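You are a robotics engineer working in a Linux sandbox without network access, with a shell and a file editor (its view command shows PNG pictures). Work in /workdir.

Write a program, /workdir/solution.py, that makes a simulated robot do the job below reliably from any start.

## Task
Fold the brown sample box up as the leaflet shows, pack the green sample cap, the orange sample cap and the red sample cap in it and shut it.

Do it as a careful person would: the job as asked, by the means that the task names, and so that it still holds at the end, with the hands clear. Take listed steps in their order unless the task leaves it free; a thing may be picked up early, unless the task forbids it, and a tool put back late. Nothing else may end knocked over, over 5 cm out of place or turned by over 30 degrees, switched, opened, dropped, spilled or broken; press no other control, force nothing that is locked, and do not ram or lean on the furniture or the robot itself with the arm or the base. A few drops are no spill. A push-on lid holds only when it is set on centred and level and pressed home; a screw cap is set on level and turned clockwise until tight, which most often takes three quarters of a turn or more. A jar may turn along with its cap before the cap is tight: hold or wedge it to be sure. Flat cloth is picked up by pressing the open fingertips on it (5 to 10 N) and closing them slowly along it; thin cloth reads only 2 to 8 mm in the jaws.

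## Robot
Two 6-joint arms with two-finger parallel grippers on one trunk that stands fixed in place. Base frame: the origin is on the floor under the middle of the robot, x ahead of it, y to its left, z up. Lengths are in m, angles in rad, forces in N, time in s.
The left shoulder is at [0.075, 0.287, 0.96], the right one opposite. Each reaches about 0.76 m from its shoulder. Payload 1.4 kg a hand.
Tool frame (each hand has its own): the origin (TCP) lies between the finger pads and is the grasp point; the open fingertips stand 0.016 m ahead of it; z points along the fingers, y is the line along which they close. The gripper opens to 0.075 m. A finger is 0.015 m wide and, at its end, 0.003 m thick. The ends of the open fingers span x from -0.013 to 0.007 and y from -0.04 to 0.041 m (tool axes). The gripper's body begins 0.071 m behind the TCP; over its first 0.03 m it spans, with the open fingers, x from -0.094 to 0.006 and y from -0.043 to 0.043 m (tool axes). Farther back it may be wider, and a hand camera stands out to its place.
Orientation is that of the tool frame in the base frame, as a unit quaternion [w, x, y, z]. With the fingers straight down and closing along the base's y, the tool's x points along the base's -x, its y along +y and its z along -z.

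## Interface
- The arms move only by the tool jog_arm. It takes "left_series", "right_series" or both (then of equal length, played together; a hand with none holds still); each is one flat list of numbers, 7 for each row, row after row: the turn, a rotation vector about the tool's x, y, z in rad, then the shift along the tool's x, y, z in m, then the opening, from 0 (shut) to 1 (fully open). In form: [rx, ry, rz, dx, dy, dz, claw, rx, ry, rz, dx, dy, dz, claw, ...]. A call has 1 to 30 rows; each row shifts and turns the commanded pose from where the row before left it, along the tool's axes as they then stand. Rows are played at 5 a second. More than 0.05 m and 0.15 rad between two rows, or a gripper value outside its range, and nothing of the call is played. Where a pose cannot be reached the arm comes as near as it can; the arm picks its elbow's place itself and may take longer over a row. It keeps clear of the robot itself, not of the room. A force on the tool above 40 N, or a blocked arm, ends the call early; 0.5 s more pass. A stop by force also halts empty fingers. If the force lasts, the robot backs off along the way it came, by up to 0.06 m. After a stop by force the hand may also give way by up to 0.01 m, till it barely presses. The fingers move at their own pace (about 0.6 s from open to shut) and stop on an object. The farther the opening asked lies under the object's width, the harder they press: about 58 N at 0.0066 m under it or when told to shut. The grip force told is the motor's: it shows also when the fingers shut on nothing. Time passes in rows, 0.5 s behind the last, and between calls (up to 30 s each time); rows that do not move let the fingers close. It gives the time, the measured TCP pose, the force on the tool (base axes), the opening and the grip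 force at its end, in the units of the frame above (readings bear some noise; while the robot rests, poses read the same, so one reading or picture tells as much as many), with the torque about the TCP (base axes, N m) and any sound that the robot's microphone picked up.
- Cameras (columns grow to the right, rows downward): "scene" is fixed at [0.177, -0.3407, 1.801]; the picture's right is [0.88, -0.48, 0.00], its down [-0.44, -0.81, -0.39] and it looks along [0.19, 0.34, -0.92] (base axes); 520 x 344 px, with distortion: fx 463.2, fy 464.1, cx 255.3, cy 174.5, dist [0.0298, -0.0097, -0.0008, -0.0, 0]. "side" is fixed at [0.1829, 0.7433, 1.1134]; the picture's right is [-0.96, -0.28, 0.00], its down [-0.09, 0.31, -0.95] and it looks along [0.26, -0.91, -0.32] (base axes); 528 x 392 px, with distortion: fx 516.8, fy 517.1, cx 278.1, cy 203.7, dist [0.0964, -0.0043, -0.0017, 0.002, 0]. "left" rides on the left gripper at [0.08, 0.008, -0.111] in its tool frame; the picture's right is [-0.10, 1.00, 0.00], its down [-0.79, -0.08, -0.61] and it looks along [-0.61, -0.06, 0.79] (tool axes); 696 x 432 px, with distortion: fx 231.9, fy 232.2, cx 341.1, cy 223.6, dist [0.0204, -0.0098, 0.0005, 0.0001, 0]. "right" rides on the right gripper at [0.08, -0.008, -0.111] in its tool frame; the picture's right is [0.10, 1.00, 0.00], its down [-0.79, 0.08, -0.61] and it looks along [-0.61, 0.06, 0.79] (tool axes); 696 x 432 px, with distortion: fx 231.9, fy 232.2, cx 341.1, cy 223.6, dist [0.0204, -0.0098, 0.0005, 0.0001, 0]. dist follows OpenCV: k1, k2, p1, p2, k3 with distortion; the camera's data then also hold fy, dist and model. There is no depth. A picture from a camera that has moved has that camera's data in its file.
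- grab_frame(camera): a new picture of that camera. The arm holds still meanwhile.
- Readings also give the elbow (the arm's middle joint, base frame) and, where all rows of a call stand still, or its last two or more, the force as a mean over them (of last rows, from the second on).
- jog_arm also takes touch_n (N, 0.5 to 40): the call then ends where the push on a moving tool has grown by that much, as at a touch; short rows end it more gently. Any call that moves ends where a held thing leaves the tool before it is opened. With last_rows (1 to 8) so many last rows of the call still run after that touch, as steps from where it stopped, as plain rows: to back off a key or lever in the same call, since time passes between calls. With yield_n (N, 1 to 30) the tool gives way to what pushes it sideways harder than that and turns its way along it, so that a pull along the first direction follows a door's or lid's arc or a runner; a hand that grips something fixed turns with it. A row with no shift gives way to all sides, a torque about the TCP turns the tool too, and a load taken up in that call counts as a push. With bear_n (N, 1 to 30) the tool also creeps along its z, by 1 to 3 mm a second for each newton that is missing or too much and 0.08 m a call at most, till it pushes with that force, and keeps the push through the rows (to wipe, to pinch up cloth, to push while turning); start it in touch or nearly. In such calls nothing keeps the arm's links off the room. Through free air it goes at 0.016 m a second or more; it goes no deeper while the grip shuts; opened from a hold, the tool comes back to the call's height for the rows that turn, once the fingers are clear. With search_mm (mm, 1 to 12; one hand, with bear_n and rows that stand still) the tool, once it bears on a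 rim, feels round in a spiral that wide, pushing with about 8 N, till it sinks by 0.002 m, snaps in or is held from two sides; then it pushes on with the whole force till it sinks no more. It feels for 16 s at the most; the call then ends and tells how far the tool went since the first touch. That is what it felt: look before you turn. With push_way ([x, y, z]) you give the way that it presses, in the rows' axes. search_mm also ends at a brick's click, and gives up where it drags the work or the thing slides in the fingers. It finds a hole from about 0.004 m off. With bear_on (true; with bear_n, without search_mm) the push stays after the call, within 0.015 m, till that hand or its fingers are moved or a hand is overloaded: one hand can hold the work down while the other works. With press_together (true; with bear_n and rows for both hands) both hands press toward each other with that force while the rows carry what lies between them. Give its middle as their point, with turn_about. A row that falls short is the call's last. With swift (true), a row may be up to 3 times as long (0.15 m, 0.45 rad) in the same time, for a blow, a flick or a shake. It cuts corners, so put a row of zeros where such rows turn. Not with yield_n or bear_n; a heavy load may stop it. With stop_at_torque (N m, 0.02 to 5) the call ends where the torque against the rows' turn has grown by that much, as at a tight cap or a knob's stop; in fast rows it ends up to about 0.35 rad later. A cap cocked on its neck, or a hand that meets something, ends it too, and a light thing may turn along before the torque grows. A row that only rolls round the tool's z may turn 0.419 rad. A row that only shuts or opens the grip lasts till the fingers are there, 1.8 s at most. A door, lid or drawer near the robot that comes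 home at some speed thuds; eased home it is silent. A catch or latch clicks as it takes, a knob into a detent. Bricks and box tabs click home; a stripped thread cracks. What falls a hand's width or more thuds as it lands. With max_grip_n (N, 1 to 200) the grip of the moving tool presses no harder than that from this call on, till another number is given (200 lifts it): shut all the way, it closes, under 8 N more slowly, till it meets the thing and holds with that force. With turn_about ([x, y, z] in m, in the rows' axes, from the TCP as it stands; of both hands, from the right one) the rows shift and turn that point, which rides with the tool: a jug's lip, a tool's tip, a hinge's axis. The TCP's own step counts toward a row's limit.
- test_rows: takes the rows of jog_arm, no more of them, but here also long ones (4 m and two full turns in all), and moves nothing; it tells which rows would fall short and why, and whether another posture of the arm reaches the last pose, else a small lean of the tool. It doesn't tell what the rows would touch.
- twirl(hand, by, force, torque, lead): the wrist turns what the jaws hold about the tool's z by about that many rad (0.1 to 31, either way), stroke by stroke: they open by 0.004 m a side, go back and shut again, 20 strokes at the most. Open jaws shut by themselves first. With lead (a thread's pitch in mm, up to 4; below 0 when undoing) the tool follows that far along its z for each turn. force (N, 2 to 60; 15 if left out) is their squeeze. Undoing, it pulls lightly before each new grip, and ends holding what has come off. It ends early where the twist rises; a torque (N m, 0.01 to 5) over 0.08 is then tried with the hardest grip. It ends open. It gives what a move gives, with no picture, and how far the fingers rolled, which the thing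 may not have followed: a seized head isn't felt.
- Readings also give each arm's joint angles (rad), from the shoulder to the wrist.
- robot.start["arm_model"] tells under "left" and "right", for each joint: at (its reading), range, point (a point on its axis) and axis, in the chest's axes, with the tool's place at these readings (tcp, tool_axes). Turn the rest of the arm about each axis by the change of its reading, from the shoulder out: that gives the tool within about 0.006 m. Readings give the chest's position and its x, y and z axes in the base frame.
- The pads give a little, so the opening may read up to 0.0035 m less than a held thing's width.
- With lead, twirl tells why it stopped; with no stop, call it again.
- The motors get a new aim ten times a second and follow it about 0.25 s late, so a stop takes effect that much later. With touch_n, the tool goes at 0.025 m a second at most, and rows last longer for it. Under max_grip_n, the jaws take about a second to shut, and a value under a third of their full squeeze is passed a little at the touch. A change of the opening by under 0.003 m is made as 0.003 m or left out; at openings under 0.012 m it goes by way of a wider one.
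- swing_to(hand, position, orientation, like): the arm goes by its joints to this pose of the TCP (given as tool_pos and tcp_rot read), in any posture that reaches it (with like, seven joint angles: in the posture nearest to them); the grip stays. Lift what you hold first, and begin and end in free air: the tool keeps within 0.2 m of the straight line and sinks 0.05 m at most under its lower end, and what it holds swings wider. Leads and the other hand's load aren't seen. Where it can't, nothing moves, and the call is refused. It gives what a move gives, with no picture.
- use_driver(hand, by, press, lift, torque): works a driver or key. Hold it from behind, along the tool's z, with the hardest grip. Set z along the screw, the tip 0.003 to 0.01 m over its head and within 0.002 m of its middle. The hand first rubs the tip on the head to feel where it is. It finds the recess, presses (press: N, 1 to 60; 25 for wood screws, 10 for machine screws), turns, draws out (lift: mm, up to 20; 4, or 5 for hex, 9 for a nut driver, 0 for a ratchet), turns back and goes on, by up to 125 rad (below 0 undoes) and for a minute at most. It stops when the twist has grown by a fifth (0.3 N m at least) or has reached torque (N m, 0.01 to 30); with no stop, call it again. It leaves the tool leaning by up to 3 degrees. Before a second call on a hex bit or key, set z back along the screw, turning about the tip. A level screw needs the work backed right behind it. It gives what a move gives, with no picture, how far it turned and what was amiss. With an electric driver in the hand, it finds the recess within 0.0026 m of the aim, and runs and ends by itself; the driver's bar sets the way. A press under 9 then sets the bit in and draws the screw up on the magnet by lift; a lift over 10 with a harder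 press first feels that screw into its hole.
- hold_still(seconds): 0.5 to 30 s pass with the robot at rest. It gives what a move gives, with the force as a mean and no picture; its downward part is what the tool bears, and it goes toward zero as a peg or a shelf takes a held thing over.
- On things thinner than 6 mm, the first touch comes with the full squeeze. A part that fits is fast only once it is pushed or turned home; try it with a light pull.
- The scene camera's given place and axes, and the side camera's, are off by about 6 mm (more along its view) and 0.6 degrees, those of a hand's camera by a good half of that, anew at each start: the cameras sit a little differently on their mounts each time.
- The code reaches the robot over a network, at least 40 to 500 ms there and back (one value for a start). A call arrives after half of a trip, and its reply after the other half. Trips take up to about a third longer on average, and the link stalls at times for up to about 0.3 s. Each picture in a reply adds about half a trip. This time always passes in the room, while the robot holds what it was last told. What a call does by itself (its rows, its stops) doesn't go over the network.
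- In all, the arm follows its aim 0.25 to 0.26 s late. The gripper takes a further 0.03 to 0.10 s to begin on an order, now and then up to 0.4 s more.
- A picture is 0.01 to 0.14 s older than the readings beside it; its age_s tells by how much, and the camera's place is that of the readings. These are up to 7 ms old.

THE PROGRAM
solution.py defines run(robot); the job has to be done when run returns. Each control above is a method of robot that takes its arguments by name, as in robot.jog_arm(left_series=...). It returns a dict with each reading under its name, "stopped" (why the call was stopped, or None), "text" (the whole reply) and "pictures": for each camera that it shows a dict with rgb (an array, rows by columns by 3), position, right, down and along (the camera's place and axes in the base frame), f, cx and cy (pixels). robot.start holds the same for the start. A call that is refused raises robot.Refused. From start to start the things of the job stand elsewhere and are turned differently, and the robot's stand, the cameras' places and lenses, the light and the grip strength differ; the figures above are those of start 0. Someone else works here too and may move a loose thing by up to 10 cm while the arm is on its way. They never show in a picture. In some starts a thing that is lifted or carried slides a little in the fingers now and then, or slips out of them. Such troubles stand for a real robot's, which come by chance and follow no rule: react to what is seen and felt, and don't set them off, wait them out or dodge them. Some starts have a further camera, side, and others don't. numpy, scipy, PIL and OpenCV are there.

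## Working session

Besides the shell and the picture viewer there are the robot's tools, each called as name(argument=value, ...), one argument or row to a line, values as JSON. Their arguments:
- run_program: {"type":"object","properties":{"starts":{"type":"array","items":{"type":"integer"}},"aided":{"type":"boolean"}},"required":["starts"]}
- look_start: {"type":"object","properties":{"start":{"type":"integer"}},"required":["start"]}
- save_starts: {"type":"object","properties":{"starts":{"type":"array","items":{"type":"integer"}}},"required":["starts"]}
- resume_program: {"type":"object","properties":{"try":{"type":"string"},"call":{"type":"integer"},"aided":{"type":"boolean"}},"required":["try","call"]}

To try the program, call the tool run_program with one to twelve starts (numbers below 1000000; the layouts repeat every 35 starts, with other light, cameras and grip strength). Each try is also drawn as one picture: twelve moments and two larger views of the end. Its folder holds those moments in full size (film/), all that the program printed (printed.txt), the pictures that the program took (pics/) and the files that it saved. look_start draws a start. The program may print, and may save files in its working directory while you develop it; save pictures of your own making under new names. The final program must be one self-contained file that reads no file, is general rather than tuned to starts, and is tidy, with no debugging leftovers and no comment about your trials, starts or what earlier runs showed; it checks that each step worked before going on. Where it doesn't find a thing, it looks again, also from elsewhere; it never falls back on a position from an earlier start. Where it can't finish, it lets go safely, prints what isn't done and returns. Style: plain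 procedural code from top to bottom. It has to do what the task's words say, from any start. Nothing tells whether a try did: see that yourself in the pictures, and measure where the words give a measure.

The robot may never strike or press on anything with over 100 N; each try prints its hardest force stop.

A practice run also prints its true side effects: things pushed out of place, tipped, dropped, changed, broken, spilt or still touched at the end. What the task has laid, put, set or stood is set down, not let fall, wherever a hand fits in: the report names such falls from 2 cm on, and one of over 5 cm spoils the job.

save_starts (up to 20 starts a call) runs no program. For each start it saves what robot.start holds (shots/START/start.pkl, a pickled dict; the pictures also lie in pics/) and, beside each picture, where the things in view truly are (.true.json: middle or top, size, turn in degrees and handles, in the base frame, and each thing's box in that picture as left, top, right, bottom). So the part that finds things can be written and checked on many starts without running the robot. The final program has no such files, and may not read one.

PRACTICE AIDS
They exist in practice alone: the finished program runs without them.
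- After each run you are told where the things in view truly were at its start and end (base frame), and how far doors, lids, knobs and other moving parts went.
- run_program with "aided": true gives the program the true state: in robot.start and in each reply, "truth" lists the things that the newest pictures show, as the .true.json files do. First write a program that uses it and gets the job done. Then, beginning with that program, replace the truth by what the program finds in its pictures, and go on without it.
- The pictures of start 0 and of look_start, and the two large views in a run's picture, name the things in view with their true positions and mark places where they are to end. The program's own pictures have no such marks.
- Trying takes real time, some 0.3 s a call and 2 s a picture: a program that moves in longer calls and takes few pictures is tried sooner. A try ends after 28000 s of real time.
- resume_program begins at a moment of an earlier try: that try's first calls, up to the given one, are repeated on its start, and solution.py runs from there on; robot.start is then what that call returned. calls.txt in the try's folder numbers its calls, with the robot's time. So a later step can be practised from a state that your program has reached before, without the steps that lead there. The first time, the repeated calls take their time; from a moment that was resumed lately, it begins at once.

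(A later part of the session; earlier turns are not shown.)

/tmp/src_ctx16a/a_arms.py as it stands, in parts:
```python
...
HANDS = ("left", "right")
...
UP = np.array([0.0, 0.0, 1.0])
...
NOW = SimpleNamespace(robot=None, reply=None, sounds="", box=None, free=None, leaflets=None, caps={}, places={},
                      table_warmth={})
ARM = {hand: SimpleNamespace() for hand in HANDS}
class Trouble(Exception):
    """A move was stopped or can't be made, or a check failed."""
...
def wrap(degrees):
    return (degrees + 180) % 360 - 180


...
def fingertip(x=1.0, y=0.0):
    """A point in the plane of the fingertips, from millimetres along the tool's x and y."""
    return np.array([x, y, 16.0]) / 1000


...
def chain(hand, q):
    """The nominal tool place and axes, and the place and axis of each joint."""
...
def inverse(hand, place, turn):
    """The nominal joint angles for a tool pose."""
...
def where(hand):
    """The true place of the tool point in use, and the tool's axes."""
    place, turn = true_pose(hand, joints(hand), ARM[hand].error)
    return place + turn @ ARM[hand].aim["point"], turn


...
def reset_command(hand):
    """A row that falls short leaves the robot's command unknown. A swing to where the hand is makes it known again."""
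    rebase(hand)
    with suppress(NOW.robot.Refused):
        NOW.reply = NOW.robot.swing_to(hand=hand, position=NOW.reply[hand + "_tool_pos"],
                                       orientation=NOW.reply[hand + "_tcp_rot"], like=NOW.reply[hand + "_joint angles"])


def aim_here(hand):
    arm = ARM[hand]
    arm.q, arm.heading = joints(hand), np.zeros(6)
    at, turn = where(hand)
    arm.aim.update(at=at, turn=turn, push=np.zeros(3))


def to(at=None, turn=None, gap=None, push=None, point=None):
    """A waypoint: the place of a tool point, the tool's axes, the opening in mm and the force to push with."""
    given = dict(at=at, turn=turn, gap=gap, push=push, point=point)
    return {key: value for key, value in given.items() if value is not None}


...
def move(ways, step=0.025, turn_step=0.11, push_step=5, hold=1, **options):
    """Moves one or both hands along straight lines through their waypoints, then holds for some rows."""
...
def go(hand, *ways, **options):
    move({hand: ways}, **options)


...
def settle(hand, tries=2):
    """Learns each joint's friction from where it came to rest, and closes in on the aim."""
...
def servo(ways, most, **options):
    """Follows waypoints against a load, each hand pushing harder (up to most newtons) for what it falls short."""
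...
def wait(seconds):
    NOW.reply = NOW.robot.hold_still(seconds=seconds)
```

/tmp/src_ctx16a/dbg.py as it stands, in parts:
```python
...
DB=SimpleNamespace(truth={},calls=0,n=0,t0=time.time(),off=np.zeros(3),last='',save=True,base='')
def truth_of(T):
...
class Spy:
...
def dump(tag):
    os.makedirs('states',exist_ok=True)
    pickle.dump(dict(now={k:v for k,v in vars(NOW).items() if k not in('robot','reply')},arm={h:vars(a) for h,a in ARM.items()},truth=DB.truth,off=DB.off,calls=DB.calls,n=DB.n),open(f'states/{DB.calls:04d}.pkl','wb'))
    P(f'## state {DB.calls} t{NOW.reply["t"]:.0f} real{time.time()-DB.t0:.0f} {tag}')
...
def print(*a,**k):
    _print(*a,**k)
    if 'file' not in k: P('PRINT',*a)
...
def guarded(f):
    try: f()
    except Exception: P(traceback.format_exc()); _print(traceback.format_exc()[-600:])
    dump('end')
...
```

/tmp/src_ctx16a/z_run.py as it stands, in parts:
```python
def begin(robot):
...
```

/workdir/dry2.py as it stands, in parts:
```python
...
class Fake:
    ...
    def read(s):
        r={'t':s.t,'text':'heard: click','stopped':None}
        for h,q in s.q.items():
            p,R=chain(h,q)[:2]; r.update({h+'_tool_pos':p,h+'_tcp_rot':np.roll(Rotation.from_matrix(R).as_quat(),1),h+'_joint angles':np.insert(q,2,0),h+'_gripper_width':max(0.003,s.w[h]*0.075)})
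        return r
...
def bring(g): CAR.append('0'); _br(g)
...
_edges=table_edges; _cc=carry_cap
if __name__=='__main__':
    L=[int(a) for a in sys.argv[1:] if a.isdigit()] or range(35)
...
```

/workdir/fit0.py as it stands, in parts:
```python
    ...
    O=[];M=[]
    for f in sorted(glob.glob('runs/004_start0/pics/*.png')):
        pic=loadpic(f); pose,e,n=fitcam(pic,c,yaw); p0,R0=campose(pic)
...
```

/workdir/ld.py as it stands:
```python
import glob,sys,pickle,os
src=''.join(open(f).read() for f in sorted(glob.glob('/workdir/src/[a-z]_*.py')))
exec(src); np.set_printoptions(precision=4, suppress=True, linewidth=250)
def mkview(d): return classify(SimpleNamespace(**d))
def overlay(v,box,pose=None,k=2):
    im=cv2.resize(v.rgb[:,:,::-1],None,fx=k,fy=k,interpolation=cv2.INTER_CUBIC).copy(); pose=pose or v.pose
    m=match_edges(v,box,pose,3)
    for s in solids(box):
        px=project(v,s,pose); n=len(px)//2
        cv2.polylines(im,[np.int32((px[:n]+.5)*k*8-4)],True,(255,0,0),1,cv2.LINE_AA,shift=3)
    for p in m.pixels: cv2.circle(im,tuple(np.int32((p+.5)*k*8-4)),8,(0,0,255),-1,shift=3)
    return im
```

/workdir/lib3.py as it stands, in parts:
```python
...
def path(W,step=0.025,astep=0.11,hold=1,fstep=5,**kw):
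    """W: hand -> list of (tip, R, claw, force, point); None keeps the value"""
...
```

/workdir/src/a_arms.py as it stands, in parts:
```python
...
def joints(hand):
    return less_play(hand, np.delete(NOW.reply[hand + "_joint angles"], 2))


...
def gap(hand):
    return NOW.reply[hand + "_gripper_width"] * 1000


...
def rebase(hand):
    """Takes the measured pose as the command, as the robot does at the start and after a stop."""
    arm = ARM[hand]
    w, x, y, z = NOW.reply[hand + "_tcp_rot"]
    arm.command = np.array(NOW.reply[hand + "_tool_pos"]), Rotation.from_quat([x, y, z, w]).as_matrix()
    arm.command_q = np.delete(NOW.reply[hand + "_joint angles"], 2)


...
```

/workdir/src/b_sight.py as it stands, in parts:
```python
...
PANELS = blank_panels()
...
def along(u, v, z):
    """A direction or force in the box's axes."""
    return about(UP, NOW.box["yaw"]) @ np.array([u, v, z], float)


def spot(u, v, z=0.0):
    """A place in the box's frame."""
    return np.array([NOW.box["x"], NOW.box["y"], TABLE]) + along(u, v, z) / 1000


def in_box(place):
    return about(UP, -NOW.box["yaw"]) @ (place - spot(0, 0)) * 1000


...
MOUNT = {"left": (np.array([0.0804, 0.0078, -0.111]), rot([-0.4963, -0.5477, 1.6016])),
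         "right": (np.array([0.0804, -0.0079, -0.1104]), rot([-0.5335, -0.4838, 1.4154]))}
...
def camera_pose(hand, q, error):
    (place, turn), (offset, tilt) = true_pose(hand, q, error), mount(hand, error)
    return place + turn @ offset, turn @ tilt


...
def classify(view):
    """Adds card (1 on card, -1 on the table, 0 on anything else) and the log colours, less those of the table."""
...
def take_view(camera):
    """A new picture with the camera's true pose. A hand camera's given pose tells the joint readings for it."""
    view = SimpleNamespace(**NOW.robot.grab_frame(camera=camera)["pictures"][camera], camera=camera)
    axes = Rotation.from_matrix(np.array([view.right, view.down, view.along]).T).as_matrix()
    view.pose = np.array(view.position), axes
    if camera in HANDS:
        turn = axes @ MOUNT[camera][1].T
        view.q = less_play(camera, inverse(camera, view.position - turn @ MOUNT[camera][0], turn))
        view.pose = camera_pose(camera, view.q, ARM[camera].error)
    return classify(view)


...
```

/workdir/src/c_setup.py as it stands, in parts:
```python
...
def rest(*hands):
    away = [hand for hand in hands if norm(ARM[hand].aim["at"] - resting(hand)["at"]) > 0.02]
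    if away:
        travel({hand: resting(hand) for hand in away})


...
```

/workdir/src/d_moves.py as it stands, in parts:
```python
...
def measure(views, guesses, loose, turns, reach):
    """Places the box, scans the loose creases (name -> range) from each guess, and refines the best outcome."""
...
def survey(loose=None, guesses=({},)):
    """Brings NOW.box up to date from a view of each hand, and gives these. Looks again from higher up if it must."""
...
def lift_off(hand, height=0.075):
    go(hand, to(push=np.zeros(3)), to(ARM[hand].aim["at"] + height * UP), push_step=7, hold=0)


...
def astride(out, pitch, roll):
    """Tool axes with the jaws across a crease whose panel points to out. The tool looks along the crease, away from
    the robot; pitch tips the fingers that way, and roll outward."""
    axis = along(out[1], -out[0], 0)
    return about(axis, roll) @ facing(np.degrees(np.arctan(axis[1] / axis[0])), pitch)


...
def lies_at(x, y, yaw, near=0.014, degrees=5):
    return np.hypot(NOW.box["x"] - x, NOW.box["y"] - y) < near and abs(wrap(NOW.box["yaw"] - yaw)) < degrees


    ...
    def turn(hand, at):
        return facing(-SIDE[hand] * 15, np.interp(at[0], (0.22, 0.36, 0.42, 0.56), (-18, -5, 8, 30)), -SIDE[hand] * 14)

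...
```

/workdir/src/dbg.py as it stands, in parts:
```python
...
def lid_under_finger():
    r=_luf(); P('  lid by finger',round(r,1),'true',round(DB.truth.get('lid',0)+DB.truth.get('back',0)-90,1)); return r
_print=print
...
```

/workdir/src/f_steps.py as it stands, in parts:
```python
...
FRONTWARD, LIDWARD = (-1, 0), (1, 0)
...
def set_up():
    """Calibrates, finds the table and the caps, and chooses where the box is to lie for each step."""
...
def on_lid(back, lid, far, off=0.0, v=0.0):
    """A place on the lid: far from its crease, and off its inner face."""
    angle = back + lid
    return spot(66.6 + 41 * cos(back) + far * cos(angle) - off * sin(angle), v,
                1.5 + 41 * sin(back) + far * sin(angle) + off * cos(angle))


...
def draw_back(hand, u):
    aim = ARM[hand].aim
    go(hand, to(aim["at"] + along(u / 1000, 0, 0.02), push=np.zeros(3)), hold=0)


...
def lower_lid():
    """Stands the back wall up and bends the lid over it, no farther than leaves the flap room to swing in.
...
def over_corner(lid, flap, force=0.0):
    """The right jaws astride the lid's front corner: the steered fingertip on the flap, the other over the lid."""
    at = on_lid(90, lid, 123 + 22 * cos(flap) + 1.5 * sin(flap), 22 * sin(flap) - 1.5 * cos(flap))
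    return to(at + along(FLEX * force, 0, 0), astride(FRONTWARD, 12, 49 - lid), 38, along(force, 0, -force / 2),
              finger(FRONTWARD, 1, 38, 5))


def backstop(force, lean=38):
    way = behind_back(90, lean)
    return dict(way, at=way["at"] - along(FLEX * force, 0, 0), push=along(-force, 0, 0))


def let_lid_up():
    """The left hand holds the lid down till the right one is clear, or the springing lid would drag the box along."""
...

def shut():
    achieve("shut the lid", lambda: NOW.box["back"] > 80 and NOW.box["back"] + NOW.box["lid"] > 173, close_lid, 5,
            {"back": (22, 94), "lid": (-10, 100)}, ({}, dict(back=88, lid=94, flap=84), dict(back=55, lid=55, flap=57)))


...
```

```bash
cd /workdir; cat > /workdir/replay.py <<'EOF'
# offline replay of set_up() from a try's recorded pictures
exec(open('/workdir/ld.py').read())
import json
def pic(p):
    j=json.load(open(p[:-4]+'.json')); j['rgb']=cv2.imread(p)[:,:,::-1].copy(); return j
def q_of(cam,j):
    axes=Rotation.from_matrix(np.array([j['right'],j['down'],j['along']]).T).as_matrix(); turn=axes@MOUNT[cam][1].T
    return inverse(cam,j['position']-turn@MOUNT[cam][0],turn)
class Fake:
    class Refused(Exception): pass
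    def __init__(s,d):
        s.p=[p for p in sorted(glob.glob(d+'/pics/*.png')) if '/000_' not in p]; s.i=0; s.d=d
        s.q={h:q_of(h,pic(f'{d}/pics/000_{h}.png')) for h in HANDS}; s.start=s.reply()
    def reply(s):
        r=dict(text='',stopped=None,t=0)
        for h in HANDS:
            p,t=chain(h,s.q[h])[:2]; x,y,z,w=Rotation.from_matrix(t).as_quat()
            r.update({h+'_tool_pos':p,h+'_tcp_rot':[w,x,y,z],h+'_joint angles':np.insert(s.q[h],2,0),h+'_gripper_width':.075})
        return r
    def jog_arm(s,**k):
        for h in HANDS:
            if h+'_series' in k:
                s.q[h]=ARM[h].q.copy()
                for p in s.p[s.i:s.i+3]:
                    if p.endswith(h+'.png'):
                        q=q_of(h,pic(p))
                        if np.abs(q-s.q[h]).max()<0.12: s.q[h]=q
                        break
        return s.reply()
    def grab_frame(s,camera):
        p=s.p[s.i]; s.i+=1; assert p.endswith(camera+'.png'),(p,camera); return dict(pictures={camera:pic(p)})
def replay(d):
    f=Fake(d); NOW.free=None; NOW.table_warmth={}; NOW.caps={}; begin(f); set_up(); return f
def view_of(p):
    cam=os.path.basename(p)[4:-4]; j=pic(p); v=SimpleNamespace(**j,camera=cam); v.q=q_of(cam,j); v.pose=camera_pose(cam,v.q,ARM[cam].error); return classify(v)
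if __name__=='__main__':
    _fa=fit_arms
    def fit_arms(v,b):
        r=_fa(v,b); print('fit',len(v),round(r,2)); return r
    f=replay(sys.argv[1]); print(f.i,NOW.box['x'],NOW.box['y'],NOW.box['yaw'],NOW.caps,NOW.places)
    for h in HANDS: e=ARM[h].error; print(h,np.round(np.degrees(e[:6]),1),np.round(e[6:9]*1e3,1),np.round(np.degrees(e[9:11]),1),np.round(e[11:14]*1e3,1),np.round(np.degrees(e[14:]),2),np.round(np.degrees(ARM[h].friction),1).tolist())
    pickle.dump(dict(now={k:v for k,v in vars(NOW).items() if k not in('robot','reply')},arm={h:vars(a) for h,a in ARM.items()}),open(sys.argv[1]+'/setup.pkl','wb'))
EOF
python3 replay.py runs/074_start237854; python3 replay.py runs/074_start895827
```

```text
fit 1 0.08
fit 8 1.94
fit 14 1.94
17 0.45400968623020516 -0.09098430678429742 38.32639858328407 {'green': array([0.4704, 0.2171]), 'orange': array([ 0.3049, -0.2975]), 'red': array([ 0.4121, -0.387 ])} {'pivot': (np.float64(0.378), np.float64(-0.025)), 'right side': (np.float64(0.41), 0.035, 194), 'left side': (np.float64(0.41), np.float64(-0.065), 166), 'front': (np.float64(0.41800000000000004), np.float64(-0.05), 98), 'lid': (0.365, np.float64(-0.05), 98), 'right wing': (0.38, 0.01, 225), 'left wing': (0.365, np.float64(-0.13), 135), 'flap': (0.375, np.float64(0.0), 86)}
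left [-0.1  0.4  1.3  1.1 -3.7 -2.3] [-1.   3.  -2.2] [-0.3 -1.2] [-0.6  6.   4.7] [ 0.12 -0.48 -0.1 ] [[1.0, 2.6, 2.0, 0.2, 1.8, 0.2], [0.1, 0.2, 0.8, 2.4, 0.2, 1.7]]
right [-1.3  0.4  0.5  3.8 -2.5  1.1] [ 1.4 -2.2 -1.2] [-0.4 -0.8] [ 3.6  0.1 -5.1] [-0.04 -0.06  0.04] [[1.0, 2.1, 0.4, 0.6, 1.2, 1.9], [0.1, 1.2, 2.0, 1.3, 0.2, 0.2]]
fit 1 0.05
fit 8 0.98
fit 14 1.02
17 0.3788053120794301 -0.03702983166992721 284.3542745121352 {'green': array([0.3682, 0.2353]), 'orange': array([ 0.2776, -0.3963]), 'red': array([ 0.4213, -0.3731])} {'pivot': (np.float64(0.3370000000000001), np.float64(-0.025)), 'right side': (np.float64(0.395), 0.035, 194), 'left side': (np.float64(0.395), np.float64(-0.06400000000000003), 166), 'front': (np.float64(0.39), np.float64(-0.05), 98), 'lid': (0.365, np.float64(-0.05), 98), 'right wing': (0.38, 0.01, 225), 'left wing': (0.365, np.float64(-0.13), 135), 'flap': (0.375, np.float64(-0.04), 86)}
left [-0.2  1.4 -0.2  0.8  2.  -1.3] [ 1.1 -0.8  0.5] [-0.3 -1.1] [ 1.3 -0.4  4.7] [-0.   -0.31 -0.04] [[0.4, 0.2, 1.4, 0.2, 0.4, 0.7], [0.7, 1.7, 0.2, 1.2, 0.5, 0.9]]
right [ 0.7  0.7  0.2 -1.8 -0.2 -0.3] [-1.1  0.4  1.2] [ 0.1 -0.9] [-0.5 -0.8  1. ] [-0.28 -0.24  0.15] [[1.0, 0.8, 1.3, 0.7, 0.9, 0.4], [0.1, 1.5, 0.6, 0.9, 0.7, 0.6]]
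```

```bash
cd /workdir; ls runs/068_start91/pics | head -8; python3 replay.py runs/068_start91 | tail -2; grep -A3 "fit_arms 14" runs/068_start91/out.txt | head -4; python3 - <<'EOF'
import pickle,numpy as np,glob
f=sorted(glob.glob('/workdir/runs/068_start91/states/*.pkl'))[1]
S=pickle.load(open(f,'rb')); print(f,[np.round(np.degrees(S['arm'][h]['friction']),1).tolist() for h in ('left','right')])
EOF
```

```text
000_left.json
000_left.png
000_right.json
000_right.png
000_scene.json
000_scene.png
000_side.json
000_side.png
left [-0.4  0.7  0.6  1.2 -1.3 -0.6] [ 0.3  1.5 -1.9] [-0.2 -1.1] [ 1.1 -1.9 -0.2] [-0.06 -0.06  0.11] [[1.0, 0.6, 1.5, 0.4, 0.9, 0.7], [0.4, 1.9, 0.2, 1.2, 0.6, 0.2]]
right [-0.3  1.1  0.4  1.1  0.   4.2] [-0.5 -1.6 -0.5] [ 0.4 -1.2] [-3.9 -2.7  6.6] [ 0.   -0.38  0.07] [[0.6, 0.6, 1.1, 0.2, 1.1, 0.4], [0.5, 1.5, 0.5, 0.6, 0.6, 0.5]]
fit_arms 14 1.22 off [-5.   0.2  0.1] 1.4s
   left [-0.4  0.7  0.6  1.2 -1.3 -0.6] [ 0.3  1.4 -2. ] [-0.3 -1.2] [ 1.  -2.  -0.2] [-0.1  -0.04  0.1 ]
   right [-0.3  1.2  0.4  1.1  0.   4.2] [-0.5 -1.5 -0.5] [ 0.4 -1.2] [-3.9 -2.8  6.5] [-0.01 -0.36  0.07]
   rms at tcp [1.07 0.91 1.11 0.21 0.15 0.21] max [1.88 1.9  2.42 0.47 0.38 0.45]
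/workdir/runs/068_start91/states/0036.pkl [[[0.6, 0.9, 0.9, 0.6, 0.9, 0.6], [0.5, 1.7, 0.7, 0.9, 0.6, 0.5]], [[0.8, 1.4, 0.7, 0.5, 1.1, 0.9], [0.4, 1.4, 1.3, 0.7, 0.6, 0.4]]]
```

```bash
cd /workdir; cat > /tmp/an1.py <<'EOF'
exec(open('/workdir/replay.py').read().split("if __name__")[0])
d='runs/074_start895827'; S=pickle.load(open(d+'/setup.pkl','rb')); vars(NOW).update(S['now'])
for h in HANDS: vars(ARM[h]).update(S['arm'][h])
NOW.box.update({n:90 for n in PANELS}); NOW.box.update(front=89,top=89,inner=91,back=48,lid=2,flap=57,x=.365,y=-.05,yaw=98)
ims=[]
for a in (638,674,709,746,783,820):
    views=[view_of(glob.glob(d+f'/pics/{n}_*.png')[0]) for n in (a,a+1)]
    loose={"back": (22, 94), "lid": (-10, 100), "flap":(30,100)}
    r=measure(views,({},dict(back=55,lid=55,flap=57)),loose,range(-15,16,5),0.15); NOW.box=r.box
    print(a,r.hits,round(r.share,2),{k:round(r.box[k],3 if k in 'xy' else 1) for k in ('x','y','yaw','back','lid','flap','left wing','right wing','left side','right side','front')})
    ims.append(np.hstack([overlay(v,r.box,p,2)[0:600,x0:x0+760] for v,p,x0 in zip(views,r.poses,(100,560))]))
cv2.imwrite('/tmp/m.png',np.vstack(ims[:3]))
EOF
python3 /tmp/an1.py
```

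```text
638 526 0.96 {'x': np.float64(0.368), 'y': np.float64(-0.05), 'yaw': np.float64(97.9), 'back': np.float64(42.2), 'lid': np.float64(2.1), 'flap': np.float64(56.2), 'left wing': np.float64(90.0), 'right wing': np.float64(90.1), 'left side': np.float64(90.0), 'right side': np.float64(90.4), 'front': np.float64(89.0)}
674 410 0.91 {'x': np.float64(0.379), 'y': np.float64(-0.091), 'yaw': np.float64(98.6), 'back': np.float64(50.2), 'lid': np.float64(52.3), 'flap': np.float64(70.1), 'left wing': np.float64(90.0), 'right wing': np.float64(90.1), 'left side': np.float64(90.1), 'right side': np.float64(90.5), 'front': np.float64(88.9)}
709 422 0.94 {'x': np.float64(0.392), 'y': np.float64(-0.144), 'yaw': np.float64(99.0), 'back': np.float64(51.0), 'lid': np.float64(52.7), 'flap': np.float64(76.8), 'left wing': np.float64(90.0), 'right wing': np.float64(90.2), 'left side': np.float64(90.3), 'right side': np.float64(90.7), 'front': np.float64(88.8)}
746 375 0.91 {'x': np.float64(0.407), 'y': np.float64(-0.201), 'yaw': np.float64(99.2), 'back': np.float64(53.3), 'lid': np.float64(51.0), 'flap': np.float64(80.7), 'left wing': np.float64(89.9), 'right wing': np.float64(90.2), 'left side': np.float64(90.4), 'right side': np.float64(91.0), 'front': np.float64(88.7)}
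783 322 0.94 {'x': np.float64(0.426), 'y': np.float64(-0.28), 'yaw': np.float64(100.7), 'back': np.float64(52.6), 'lid': np.float64(52.8), 'flap': np.float64(78.6), 'left wing': np.float64(89.9), 'right wing': np.float64(90.2), 'left side': np.float64(91.4), 'right side': np.float64(90.8), 'front': np.float64(89.1)}
820 337 0.93 {'x': np.float64(0.44), 'y': np.float64(-0.326), 'yaw': np.float64(100.8), 'back': np.float64(51.2), 'lid': np.float64(54.7), 'flap': np.float64(17.7), 'left wing': np.float64(89.9), 'right wing': np.float64(90.2), 'left side': np.float64(91.5), 'right side': np.float64(90.6), 'front': np.float64(89.5)}
```

View /tmp/m.png

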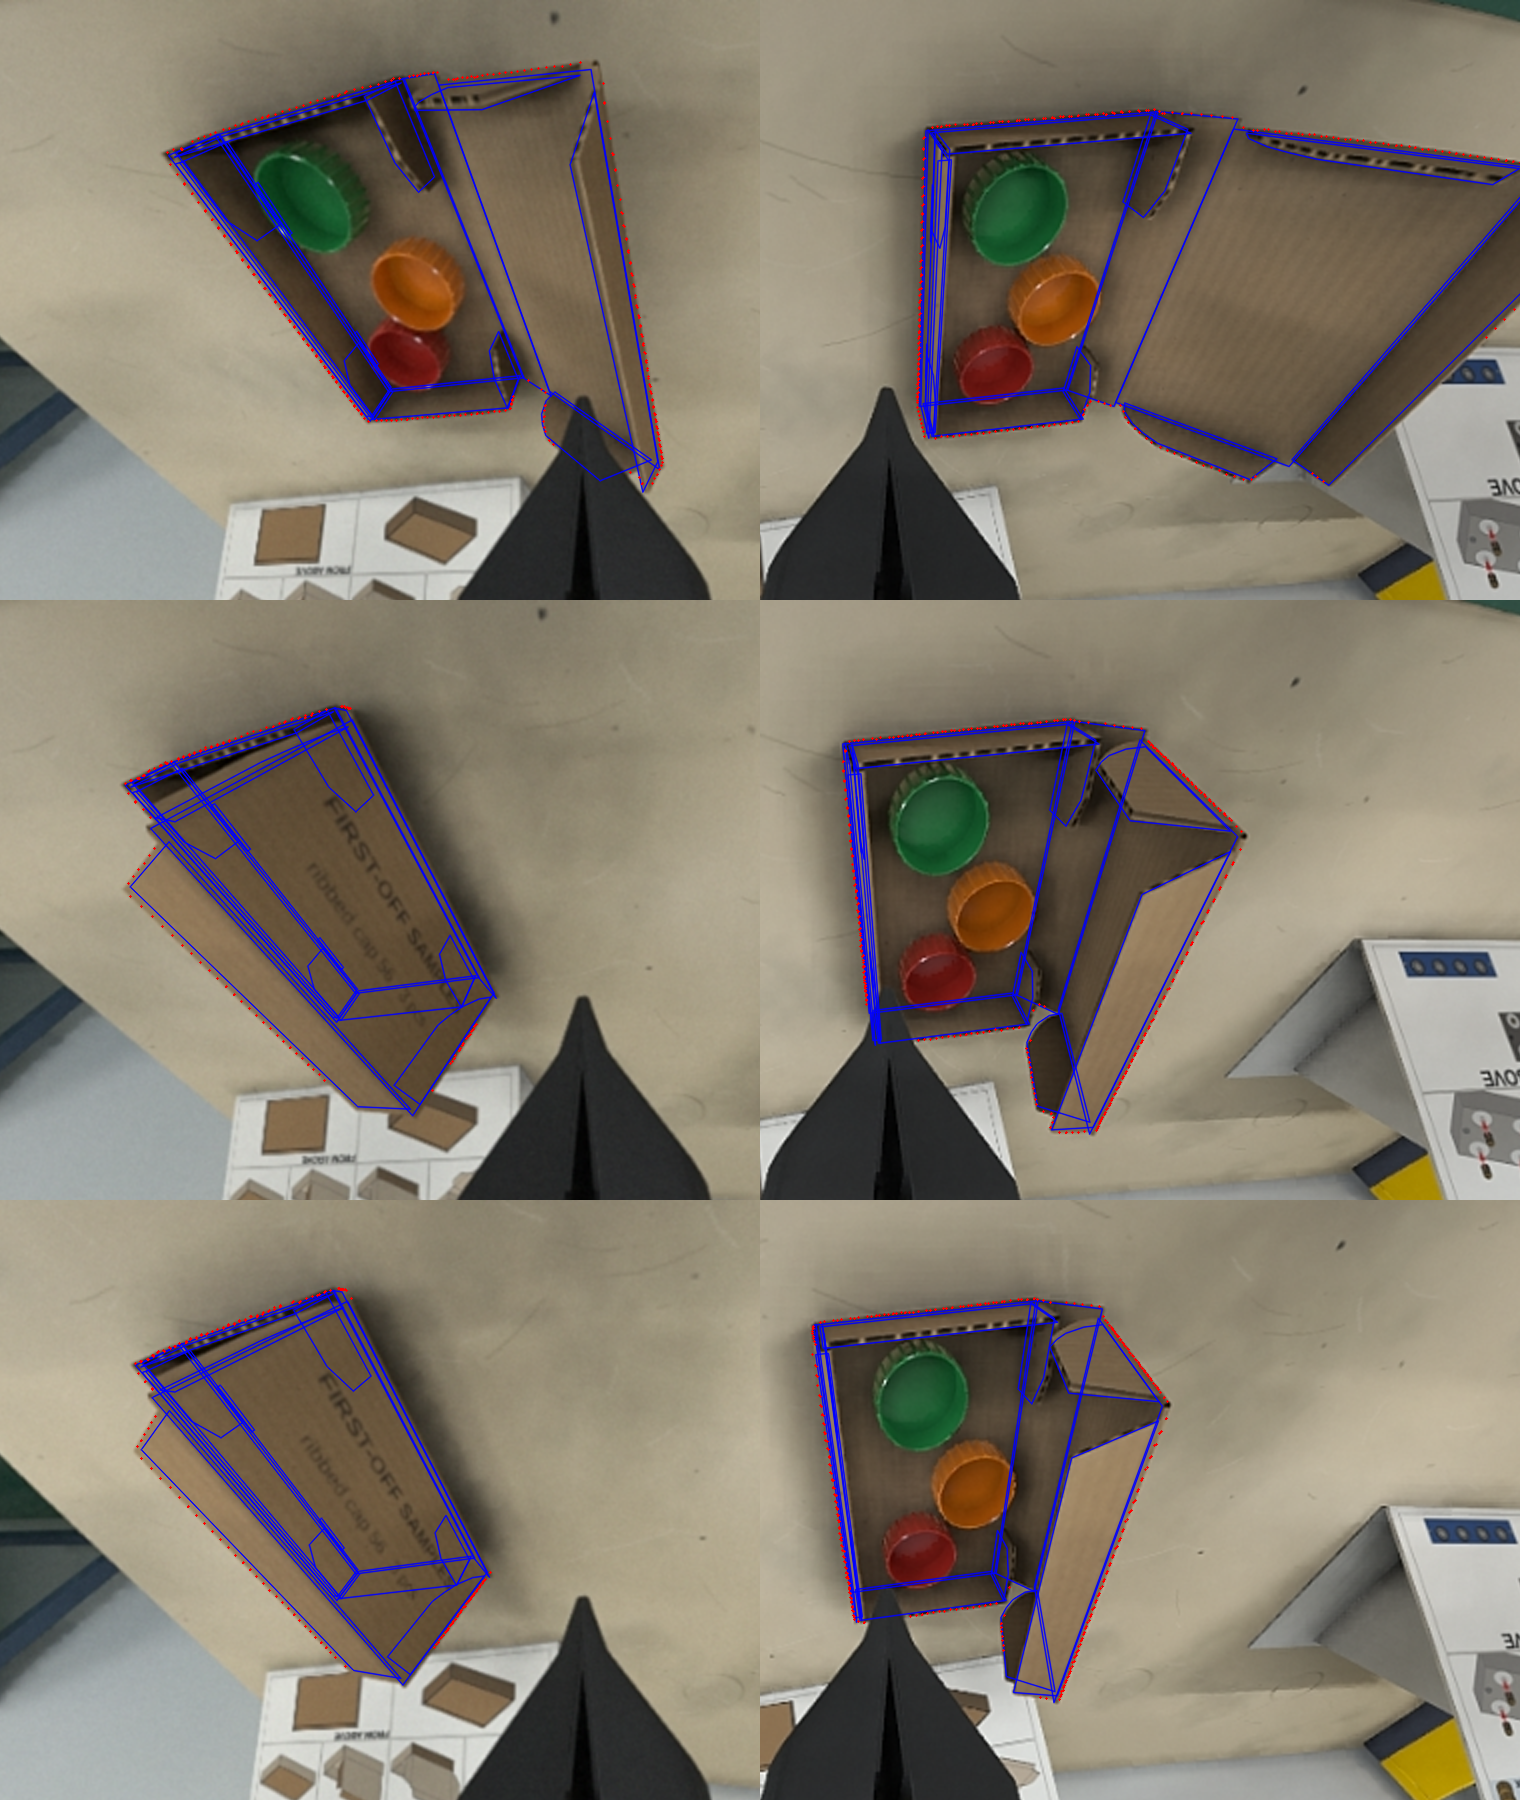

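```bash
cd /workdir; F='s/(RS|LS|LFE|RFE|LBE|RBE|WT|IW|RW|LW|FW)[0-9]+(\([0-9]+\))? //g'; for s in 88 80 76; do echo == $s; awk '/step shutting/{f=1} f' runs/068_start$s/out.txt | grep -E '^(tuck|close|lower_lid:13|  !!|PRINT)' | sed -E "$F" | cut -c1-170; done; grep -n "def tuck_flap" -A22 runs/068_start88/solution.py | head -30; cat exp/f5.py
```

```text
== 88
lower_lid:13     t1162 l[68 -3 29] e[-2 -3 -3] w72 F[5 4 5] BW91 lid64 box[-0 1 0.2]
tuck_flap:2      t1165 r[-108 -9 130] e[2 -9 5] w0 F[-1 1 -1] BW91 lid66 box[-0 2 0.3]
tuck_flap:3      t1167 r[-67 -4 102] e[-4 -4 1] w38 F[1 -4 1] BW91 lid66 box[-0 2 0.3]
tuck_flap:4      t1168 r[-65 -1 101] e[-2 -1 -1] w38 F[-0 -3 -0] BW91 lid67 box[-0 2 0.3]
tuck_flap:6      t1171 l[63 -3 29] e[-4 -3 -2] w72 F[10 2 5] r[-59 1 68] e[-6 1 -0] w38 F[-6 -0 7] BW88 lid76 LF80 box[-5 1 0.2]
tuck_flap:10     t1173 l[65 -3 29] e[-2 -3 -3] w72 F[8 0 4] r[-57 2 66] e[-6 2 3] w38 F[-7 -1 10] BW85 lid80 LF76 box[-5 1 0.2]
tuck_flap:10     t1174 l[65 -3 29] e[-2 -3 -3] w72 F[8 1 3] r[-58 2 66] e[-7 2 3] w38 F[-8 -0 12] BW85 lid80 LF76 box[-5 1 0.2]
tuck_flap:11     t1176 r[-57 2 66] e[-5 2 19] w38 F[-13 3 21] BW85 lid80 LF76 box[-5 1 0.2]
tuck_flap:10     t1178 l[65 -3 29] e[-2 -3 -3] w72 F[8 1 3] r[-56 3 66] e[-8 3 4] w39 F[-12 3 6] BW85 lid80 LF76 box[-5 1 0.2]
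tuck_flap:10     t1179 l[66 -3 29] e[-0 -3 -2] w72 F[8 1 2] r[-56 2 67] e[-7 2 4] w39 F[-12 5 4] BW85 lid80 LF79 box[-4 1 0.2]
tuck_flap:11     t1181 r[-55 1 65] e[-5 1 19] w38 F[-12 4 22] BW85 lid80 LF79 box[-4 1 0.3]
tuck_flap:10     t1183 l[67 -3 29] e[-0 -3 -2] w72 F[7 -0 2] r[-55 2 66] e[-8 2 4] w39 F[-11 4 5] BW85 lid80 LF79 box[-3 1 0.7]
tuck_flap:10     t1184 l[67 -3 29] e[0 -3 -2] w72 F[7 -1 1] r[-55 1 66] e[-8 1 4] w39 F[-10 4 4] BW85 lid80 LF79 box[-3 1 0.7]
tuck_flap:11     t1186 r[-55 0 64] e[-7 0 18] w38 F[-12 4 21] BW85 lid80 LF79 box[-3 1 0.7]
tuck_flap:10     t1188 l[69 -2 29] e[3 -2 -2] w72 F[8 -0 1] r[-49 -1 66] e[-5 -1 3] w39 F[-9 5 2] BW85 lid79 LF100 box[-1 -0 1.6]
tuck_flap:10     t1189 l[69 -2 29] e[3 -2 -2] w72 F[7 -1 0] r[-49 -1 66] e[-5 -1 3] w39 F[-9 6 2] BW85 lid79 LF100 box[-1 0 1.6]
tuck_flap:11     t1191 r[-49 1 38] e[-4 1 -9] w38 F[-7 -0 9] BW86 lid90 LF109 box[1 2 1.1]
close_lid:6      t1194 l[60 -4 40] e[-8 -4 9] w72 F[-1 -3 -2] r[-63 1 42] e[0 1 -3] w38 F[-0 -1 12] BW87 lid96 LF84 box[-10 3 -0.6]
PRINT The box is folded, packed and shut.
== 80
lower_lid:13     t1417 l[68 0 29] e[-2 0 -2] w72 F[4 3 5] BW91 lid64 box[-3 -2 -0.3]
tuck_flap:2      t1420 r[-109 -6 127] e[1 -6 2] w0 F[1 0 -2] BW91 lid65 box[-3 -2 -0.1]
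tuck_flap:3      t1423 r[-65 0 103] e[-2 0 2] w38 F[2 -3 0] BW91 lid65 box[-3 -2 -0.1]
tuck_flap:4      t1424 r[-62 -1 103] e[1 -1 2] w38 F[0 -2 1] BW91 lid65 box[-3 -2 -0.1]
tuck_flap:6      t1427 l[65 3 29] e[-1 3 -2] w72 F[8 4 2] r[-57 2 65] e[-4 2 -3] w38 F[-5 -0 4] BW88 lid76 LF92 box[-6 -1 0.1]
tuck_flap:10     t1429 l[66 3 29] e[-1 3 -3] w72 F[9 4 2] r[-57 2 58] e[-6 2 -5] w38 F[-5 -1 4] BW87 lid80 LF93 box[-6 -1 0.1]
tuck_flap:10     t1430 l[66 3 29] e[-0 3 -3] w72 F[8 4 1] r[-55 2 58] e[-4 2 -5] w38 F[-6 0 3] BW85 lid81 LF94 box[-6 -1 0.1]
tuck_flap:11     t1432 r[-56 3 43] e[-4 3 -3] w38 F[-5 -0 3] BW86 lid88 LF96 box[-6 -1 0.1]
close_lid:6      t1436 l[61 -3 35] e[-7 -3 3] w72 F[1 -0 2] r[-63 2 42] e[0 2 -2] w38 F[1 -1 11] BW87 lid96 LF83 box[-12 -4 -2.5]
PRINT The box is folded, packed and shut.
== 76
lower_lid:13     t1192 l[68 -1 33] e[-1 -1 2] w72 F[4 3 5] BW91 lid60 box[-1 0 -0.1]
tuck_flap:2      t1195 r[-110 -10 132] e[-0 -10 7] w0 F[0 -1 -2] BW91 lid61 box[-1 -0 -0.1]
tuck_flap:3      t1197 r[-61 -0 105] e[2 -0 4] w38 F[2 -3 0] BW91 lid62 box[-1 -0 -0.1]
tuck_flap:4      t1198 r[-62 -3 103] e[1 -3 1] w38 F[-1 4 -0] BW91 lid62 box[-1 -0 -0.1]
tuck_flap:6      t1201 l[65 -1 33] e[-2 -1 2] w72 F[9 3 3] r[-52 1 68] e[1 1 -0] w38 F[-4 -1 4] BW90 lid68 LF111 box[-4 -1 -0.2]
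tuck_flap:10     t1202 l[64 -1 33] e[-2 -1 2] w72 F[8 3 2] r[-51 0 62] e[-0 0 -1] w38 F[-4 -0 4] BW90 lid71 LF114 box[-4 -1 -0.2]
tuck_flap:10     t1204 l[64 -1 33] e[-2 -1 2] w72 F[8 3 2] r[-51 1 62] e[-0 1 -1] w38 F[-5 -0 4] BW90 lid71 LF115 box[-4 -1 -0.2]
tuck_flap:11     t1206 r[-53 1 44] e[0 1 -2] w38 F[-4 -0 3] BW90 lid80 LF116 box[-4 -1 -0.2]
close_lid:6      t1208 l[64 -2 37] e[-4 -2 5] w72 F[1 -0 2] r[-60 3 41] e[3 3 -4] w38 F[-0 -1 10] BW89 lid94 LF85 box[-6 2 -0.2]
PRINT The box is folded, packed and shut.
1615:def tuck_flap():
1616-    """Bends the flap in, a little farther each time, until it goes down behind the front wall."""
1617-    go("right", to(push=np.zeros(3)), to(spot(-80, 0, 62)), to(spot(-115, 0, 80)), to(spot(-110, 0, 125)), hold=0)
1618-    go("right", over_corner(56, 20), over_corner(61, 35), hold=3)
1619-    settle("right", tries=1)
1620-    path = ((63, 45, 0), (64, 57, 1), (65, 70, 2.5), (66, 85, 4.5), (68, 94, 6))
1621-    move({"left": [backstop(max(2, force)) for *_, force in path], "right": [over_corner(*step) for step in path]}, step=0.005)
1622-    for flap in range(100, 125, 6):
1623-        above, below = (over_corner(lid, flap, 6.5) for lid in (70, 78))
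1624-        del above["push"], below["push"]
1625-        servo({"left": [to()] * 2, "right": [above] * 2}, 11, step=0.005, hold=2)
1626-        go("right", below, step=0.005, hold=3)
1627-        short = in_box(where("right")[0]) - in_box(below["at"])
1628-        if short[2] < 4 and short[0] > -7:
1629-            return
1630-    raise Trouble("the flap doesn't get past the front wall")
1631-
1632-
1633-def close_lid():
1634-    if not lies_at(*NOW.places["lid"], near=0.04, degrees=14):
1635-        bring(NOW.places["lid"])
1636-    lower_lid()
1637-    tuck_flap()

RESUME_CALL=621
_ll=lower_lid; NN=[0]
def lower_lid():
    _ll(); NN[0]+=1
    if NN[0]==1: go("left", dict(behind_back(90, 27), push=along(-1.5, 0, -4)), step=0.012, hold=3)
_bs=backstop
def backstop(force,lean=38): return _bs(force,lean if NN[0]>1 else 27)
def run(robot):
    resume(robot,'068_start101'); guarded(lambda:(shut(),rest(*HANDS)))
```

```bash
cd /workdir; for s in 429608 745739 6337; do echo == $s; cat runs/074_start$s/printed.txt; tail -48 runs/074_start$s/calls.txt | awk '{printf "%s:%s(%.1f) ", $1,substr($4,1,4),$2-p; p=$2}'; echo; done; grep -h "lid by finger" runs/07[0-3]*/out.txt | tr '\n' ';' | sed 's/lid by finger//g'
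```

```text
== 429608
shut the lid: a move was cut short (stopped in row 11 (right hand): the force on the tool passed its limit at 40 N (the readings are from after the stop); the commanded pose is now the measured one)
The box is folded, packed and shut.
614:jog_(1170.2) 615:jog_(4.6) 616:jog_(2.8) 617:jog_(1.2) 618:jog_(2.0) 619:jog_(1.2) 620:jog_(2.6) 621:grab(0.1) 622:grab(0.2) 623:jog_(2.4) 624:jog_(2.2) 625:jog_(1.2) 626:jog_(2.6) 627:jog_(1.0) 628:jog_(2.6) 629:jog_(2.6) 630:jog_(3.8) 631:jog_(1.6) 632:jog_(1.2) 633:jog_(1.2) 634:jog_(1.2) 635:jog_(1.2) 636:jog_(2.6) 637:jog_(1.4) 638:jog_(1.4) 639:jog_(1.4) 640:jog_(1.4) 641:jog_(2.6) 642:jog_(2.4) 643:jog_(1.2) 644:jog_(2.8) 645:jog_(1.4) 646:jog_(1.2) 647:jog_(2.1) 648:jog_(2.6) 649:jog_(1.0) 650:jog_(1.0) 651:jog_(1.4) 652:jog_(1.2) 653:jog_(1.2) 654:jog_(1.4) 655:jog_(1.0) 656:jog_(0.8) 657:jog_(0.8) 658:jog_(2.8) 659:grab(0.1) 660:grab(0.2) 661:jog_(3.4) 
== 745739
green cap: the left hand isn't holding the cap, or holds card with it
shut the lid: a move was cut short (stopped in row 11 (right hand): the force on the tool passed its limit at 40 N (the readings are from after the stop); the commanded pose is now the measured one)
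The box is folded, packed and shut.
615:jog_(1182.8) 616:jog_(1.2) 617:jog_(2.7) 618:grab(0.0) 619:grab(0.2) 620:jog_(2.4) 621:jog_(2.2) 622:jog_(1.2) 623:jog_(2.6) 624:jog_(1.0) 625:jog_(2.7) 626:jog_(2.6) 627:jog_(2.8) 628:jog_(1.6) 629:jog_(1.2) 630:jog_(1.2) 631:jog_(1.2) 632:jog_(1.2) 633:jog_(2.6) 634:jog_(1.4) 635:jog_(1.4) 636:jog_(1.5) 637:jog_(1.4) 638:jog_(1.4) 639:jog_(1.4) 640:jog_(1.4) 641:jog_(1.4) 642:jog_(2.6) 643:jog_(2.4) 644:jog_(1.2) 645:jog_(2.8) 646:jog_(1.4) 647:jog_(1.2) 648:jog_(2.0) 649:jog_(2.9) 650:jog_(1.0) 651:jog_(1.0) 652:jog_(1.4) 653:jog_(1.2) 654:jog_(1.2) 655:jog_(1.4) 656:jog_(1.0) 657:jog_(1.0) 658:jog_(1.0) 659:jog_(2.8) 660:grab(0.1) 661:grab(0.2) 662:jog_(3.5) 
== 6337
red cap: it isn't where it was
The box is folded, packed and shut.
561:jog_(1177.5) 562:jog_(2.8) 563:jog_(4.8) 564:jog_(1.3) 565:jog_(2.9) 566:jog_(2.2) 567:jog_(1.2) 568:jog_(2.6) 569:grab(0.2) 570:grab(0.4) 571:jog_(2.4) 572:jog_(2.4) 573:jog_(1.3) 574:jog_(2.8) 575:jog_(1.2) 576:jog_(2.7) 577:jog_(2.8) 578:jog_(3.0) 579:jog_(1.8) 580:jog_(1.4) 581:jog_(1.4) 582:jog_(1.3) 583:jog_(1.4) 584:jog_(2.7) 585:jog_(1.6) 586:jog_(1.6) 587:jog_(1.5) 588:jog_(1.6) 589:jog_(1.6) 590:jog_(1.5) 591:jog_(1.6) 592:jog_(2.8) 593:jog_(2.6) 594:jog_(1.3) 595:jog_(3.0) 596:jog_(1.6) 597:jog_(1.3) 598:jog_(2.2) 599:jog_(2.9) 600:hold(8.8) 601:jog_(1.4) 602:jog_(1.8) 603:jog_(1.8) 604:jog_(1.1) 605:jog_(2.7) 606:grab(0.3) 607:grab(0.4) 608:jog_(3.5) 
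   62.2 true 64.5;   56.2 true 58.1;   56.2 true 58.3;   56.7 true 58.4;   58.6 true 60.6;   56.6 true 58.5;   56.7 true 58.7;   57.2 true 58.9;   57.2 true 59.1;   60.0 true 61.7;   60.9 true 64.9;   56.0 true 58.1;   56.4 true 58.4;   56.1 true 58.5;   56.8 true 58.6;   59.2 true 61.5;   54.4 true 57.9;   54.1 true 57.8;   54.6 true 58.0;   54.7 true 58.0;   54.8 true 58.1;   54.7 true 58.2;   55.6 true 58.7;   55.4 true 58.7;   55.3 true 58.8;
```

```bash
cd /workdir; cp -r src /tmp/src_ctx17a; python3 - <<'EOF'
p='src/f_steps.py'; s=open(p).read()
old=s[s.index("def tuck_flap():"):s.index("def shut():")]
new='''def unbend_flap():
    """Presses the lid down with the flap outside. The front wall bends the flap back, which renews its spring."""
    def on_top(lid, force=0):
        return to(on_lid(90, lid, 108, -1.5), astride(FRONTWARD, 12, -15), 0, -force * UP, fingertip(5))

    go("right", on_top(50), hold=2)
    go("right", on_top(60), on_top(70, 1), on_top(77, 2), on_top(82, 3), step=0.008, hold=3)
    go("right", on_top(70), on_top(50), to(spot(-110, 0, 125)), step=0.012, hold=0)


def tuck_flap(again):
    """Bends the flap in, a little farther each time, until it goes down behind the front wall.
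    Only its spring against that wall keeps the lid shut, so it mustn't be bent more than it takes."""
    go("right", to(push=np.zeros(3)), to(spot(-80, 0, 62)), to(spot(-115, 0, 80)), to(spot(-110, 0, 125)), hold=0)
    if again:
        unbend_flap()
    go("right", over_corner(56, 20), over_corner(61, 35), hold=3)
    settle("right", tries=1)
    path = ((63, 45, 0), (64, 57, 1), (65, 69, 2.5), (66, 80, 4.5), (68, 86, 6))
    move({"left": [backstop(max(2, force)) for *_, force in path],
          "right": [over_corner(*step) for step in path]}, step=0.005)
    least = 0
    for flap in (91, 97, 103, 109, 115):
        above, below = (over_corner(lid, flap, 6.5) for lid in (70, 78))
        del above["push"], below["push"]
        above["at"][2] = max(above["at"][2], least)
        servo({"left": [to()] * 2, "right": [above] * 2}, 11, step=0.005, hold=2)
        go("right", below, step=0.005, hold=3)
        short = in_box(where("right")[0]) - in_box(below["at"])
        if short[2] < 4 and short[0] > -7:
            return
        least = where("right")[0][2] + 0.006
        go("right", to(np.append(below["at"][:2], least)), step=0.008)
    let_lid_up()
    raise Trouble("the flap doesn't get past the front wall")


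def close_lid():
    """Once the lid is bent it stands over the sides, and the box can't be shifted by them any more."""
    again = NOW.box["lid"] >= 25
    if not again and not lies_at(*NOW.places["lid"], near=0.04, degrees=14):
        bring(NOW.places["lid"])
    lower_lid()
    tuck_flap(again)
    level = astride(FRONTWARD, 12, 3)
    move({"left": [backstop(4, 44), backstop(3, 48), to()],
          "right": [to(spot(-61, 0, 60), level, push=along(1, 0, -3)), to(spot(-63, 0, 44.5), push=-3 * UP),
                    to(push=-9 * UP)]}, step=0.004, push_step=2, hold=2)
    wait(8)
    draw_back("left", 60)
    lift_off("right")


'''
s=s.replace(old,new); open(p,'w').write(s)
EOF
cat > exp/f6.py <<'EOF'

def resume_final(robot,folder,box):
    S=pickle.load(open(f'/workdir/runs/{folder}/setup.pkl','rb')); DB.truth=truth_of(robot.start.get('truth',[]))
    begin(Spy(robot)); vars(NOW).update(S['now'])
    for h in HANDS: ARM[h].error=S['arm'][h]['error']; ARM[h].aim['gap']=0; reset_command(h); aim_here(h)
    NOW.box.update({n:90 for n in PANELS}); NOW.box.update(front=89,top=89,inner=91,**box)
    survey(); T=DB.truth; DB.off=np.array([NOW.box['x']-T['x'],NOW.box['y']-T['y'],wrap(NOW.box['yaw']-T['yaw'])])
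def run(robot):
    guarded(lambda:(resume_final(robot,'074_start895827',dict(back=42,lid=2,flap=56,x=.368,y=-.05,yaw=98)),shut(),rest(*HANDS)))
EOF
sed -n 580,584p runs/074_start895827/calls.txt; cat d2.sh; python3 dry2.py 2 29 2>&1 | tail; ./b.sh exp/f6.py
```

```text
580 1105.2 s jog_arm
581 1107.6 s jog_arm
582 1107.7 s grab_frame
583 1107.8 s grab_frame
584 1109.9 s jog_arm
#!/bin/bash
cd /workdir; (python3 dry2.py $1 $(seq 0 17) > v/d1.txt 2>&1 &  python3 dry2.py $1 $(seq 18 34) > v/d2.txt 2>&1; wait); cat v/d1.txt v/d2.txt
2 0.20 0.60 -0.50 t1068 010010112111 g[37 23]>[30 41] o[42-38]>[42-41] g[30 41]>[25-15] g[25-15]>[27-28]
      table 2 fork<fold<stand_up<fold_sides l[41  6 74]
      box 4 fold_on_lid<fold_wings r[ 33 -15  84]
      leafL 6 come<hover<take<fold_ear l[47 16 82]
29 0.25 0.74 -0.50 t1106 010010212111 g[48 22]>[34 41] o[32-30]>[30-39] g[34 41]>[30-17] g[30-17]>[30-30]
      box 4 fold_on_lid<fold_wings r[ 33 -15  84]
```

resume_program(
  try="074_start895827",
  call=583,
  aided=true,
)

```text
start 895827: the program ran to its end; ended at 1183 s after 43 calls; force stops 0; side effects: none; picture: runs/077_start895827/film.png
truly, at the start (base frame, m): brown sample box middle [0.377, -0.04, 0.741], turned -166.0 degrees; sample cap middle [0.368, 0.231, 0.753], turned 111.0 degrees; brown sample box inside top [0.377, -0.042, 0.743], turned -166.0 degrees; sample cap middle [0.272, -0.4, 0.753], turned 124.0 degrees; sample cap middle [0.415, -0.38, 0.753], turned 139.0 degrees; brown sample box right front ear middle [0.237, 0.017, 0.741], turned to -0.0 degrees (shut 90.0, open 0.0); brown sample box right lid wing middle [0.309, -0.234, 0.741], turned to 0.0 degrees (shut 90.0, open 0.0); brown sample box right side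 middle [0.258, -0.069, 0.741], turned to 0.0 degrees (shut 90.0, open 0.0); brown sample box front wall middle [0.356, 0.044, 0.741], turned to -0.0 degrees (shut 90.0, open 0.0); brown sample box wall top middle [0.35, 0.068, 0.741], turned to -0.0 degrees (shut 90.0, open 0.0); brown sample box inner wall middle [0.344, 0.09, 0.741], turned to 0.0 degrees (shut 90.0, open 0.0); brown sample box lid flap middle [0.435, -0.28, 0.741], turned to 0.0 degrees (shut 90.0, open 0.0); brown sample box lid middle [0.417, -0.205, 0.741], turned to -0.0 degrees (shut 90.0, open 0.0); brown sample box right back ear middle [0.279, -0.153, 0.741], turned to 0.0 degrees (shut 90.0, open 0.0); brown sample box back wall middle [0.397, -0.125, 0.741], turned to -0.0 degrees (shut 90.0, open 0.0); brown sample box left front ear middle [0.474, 0.075, 0.741], turned to -0.0 degrees (shut 90.0, open 0.0)
truly, at the end (base frame, m): brown sample box middle [0.364, -0.063, 0.741], turned 7.0 degrees; sample cap middle [0.307, -0.086, 0.756], turned 90.0 degrees; brown sample box inside top [0.364, -0.062, 0.743], turned 7.0 degrees; sample cap middle [0.366, -0.038, 0.756], turned 118.0 degrees; sample cap middle [0.422, -0.068, 0.756], turned 146.0 degrees; brown sample box left front ear middle [0.297, -0.136, 0.762], turned to 89.5 degrees (shut 90.0, open 0.0); brown sample box wall top middle [0.372, -0.127, 0.783], turned to 90.3 degrees (shut 90.0, open 0.0); brown sample box front wall middle [0.373, -0.13, 0.762], turned to 89.3 degrees (shut 90.0, open 0.0); brown sample box inner wall middle [0.372, -0.123, 0.762], turned to 88.8 degrees (shut 90.0, open 0.0); brown sample box lid flap middle [0.371, -0.118, 0.76], turned to 83.5 degrees (shut 90.0, open 0.0); brown sample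 box left side middle [0.264, -0.076, 0.762], turned to 90.3 degrees (shut 90.0, open 0.0); brown sample box left lid wing middle [0.267, -0.07, 0.764], turned to 88.8 degrees (shut 90.0, open 0.0); leaflet middle [0.504, 0.5, 0.873], turned -90.0 degrees; brown sample box right front ear middle [0.448, -0.117, 0.762], turned to 89.5 degrees (shut 90.0, open 0.0); brown sample box lid middle [0.364, -0.056, 0.779], turned to 96.0 degrees (shut 90.0, open 0.0); brown sample box back wall middle [0.356, 0.004, 0.762], turned to 87.1 degrees (shut 90.0, open 0.0)
truly, parts that move: brown sample box right front ear turns from 90 (shut) to 0 (open) degrees: -0 at the start, -27.8 to 146.2 on the way, 89.5 at the end; brown sample box right lid wing turns from 90 (shut) to 0 (open) degrees: 0 at the start, 0 to 151.6 on the way, 89.5 at the end; brown sample box right side turns from 90 (shut) to 0 (open) degrees: 0 at the start, 0 to 148 on the way, 89.8 at the end; brown sample box front wall turns from 90 (shut) to 0 (open) degrees: -0 at the start, -0.2 to 90.7 on the way, 89.3 at the end; brown sample box wall top turns from 90 (shut) to 0 (open) degrees: -0 at the start, -0.2 to 98.5 on the way, 90.3 at the end; brown sample box inner wall turns from 90 (shut) to 0 (open) degrees: 0 at the start, -1.6 to 109.3 on the way, 88.8 at the end; brown sample box lid flap turns from 90 (shut) to 0 (open) degrees: 0 at the start, -6.7 to 110.3 on the way, 83.5 at the end; brown sample box lid turns from 90 (shut) to 0 (open) degrees: -0 at the start, -0.3 to 96 on the way, 96 at the end
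```

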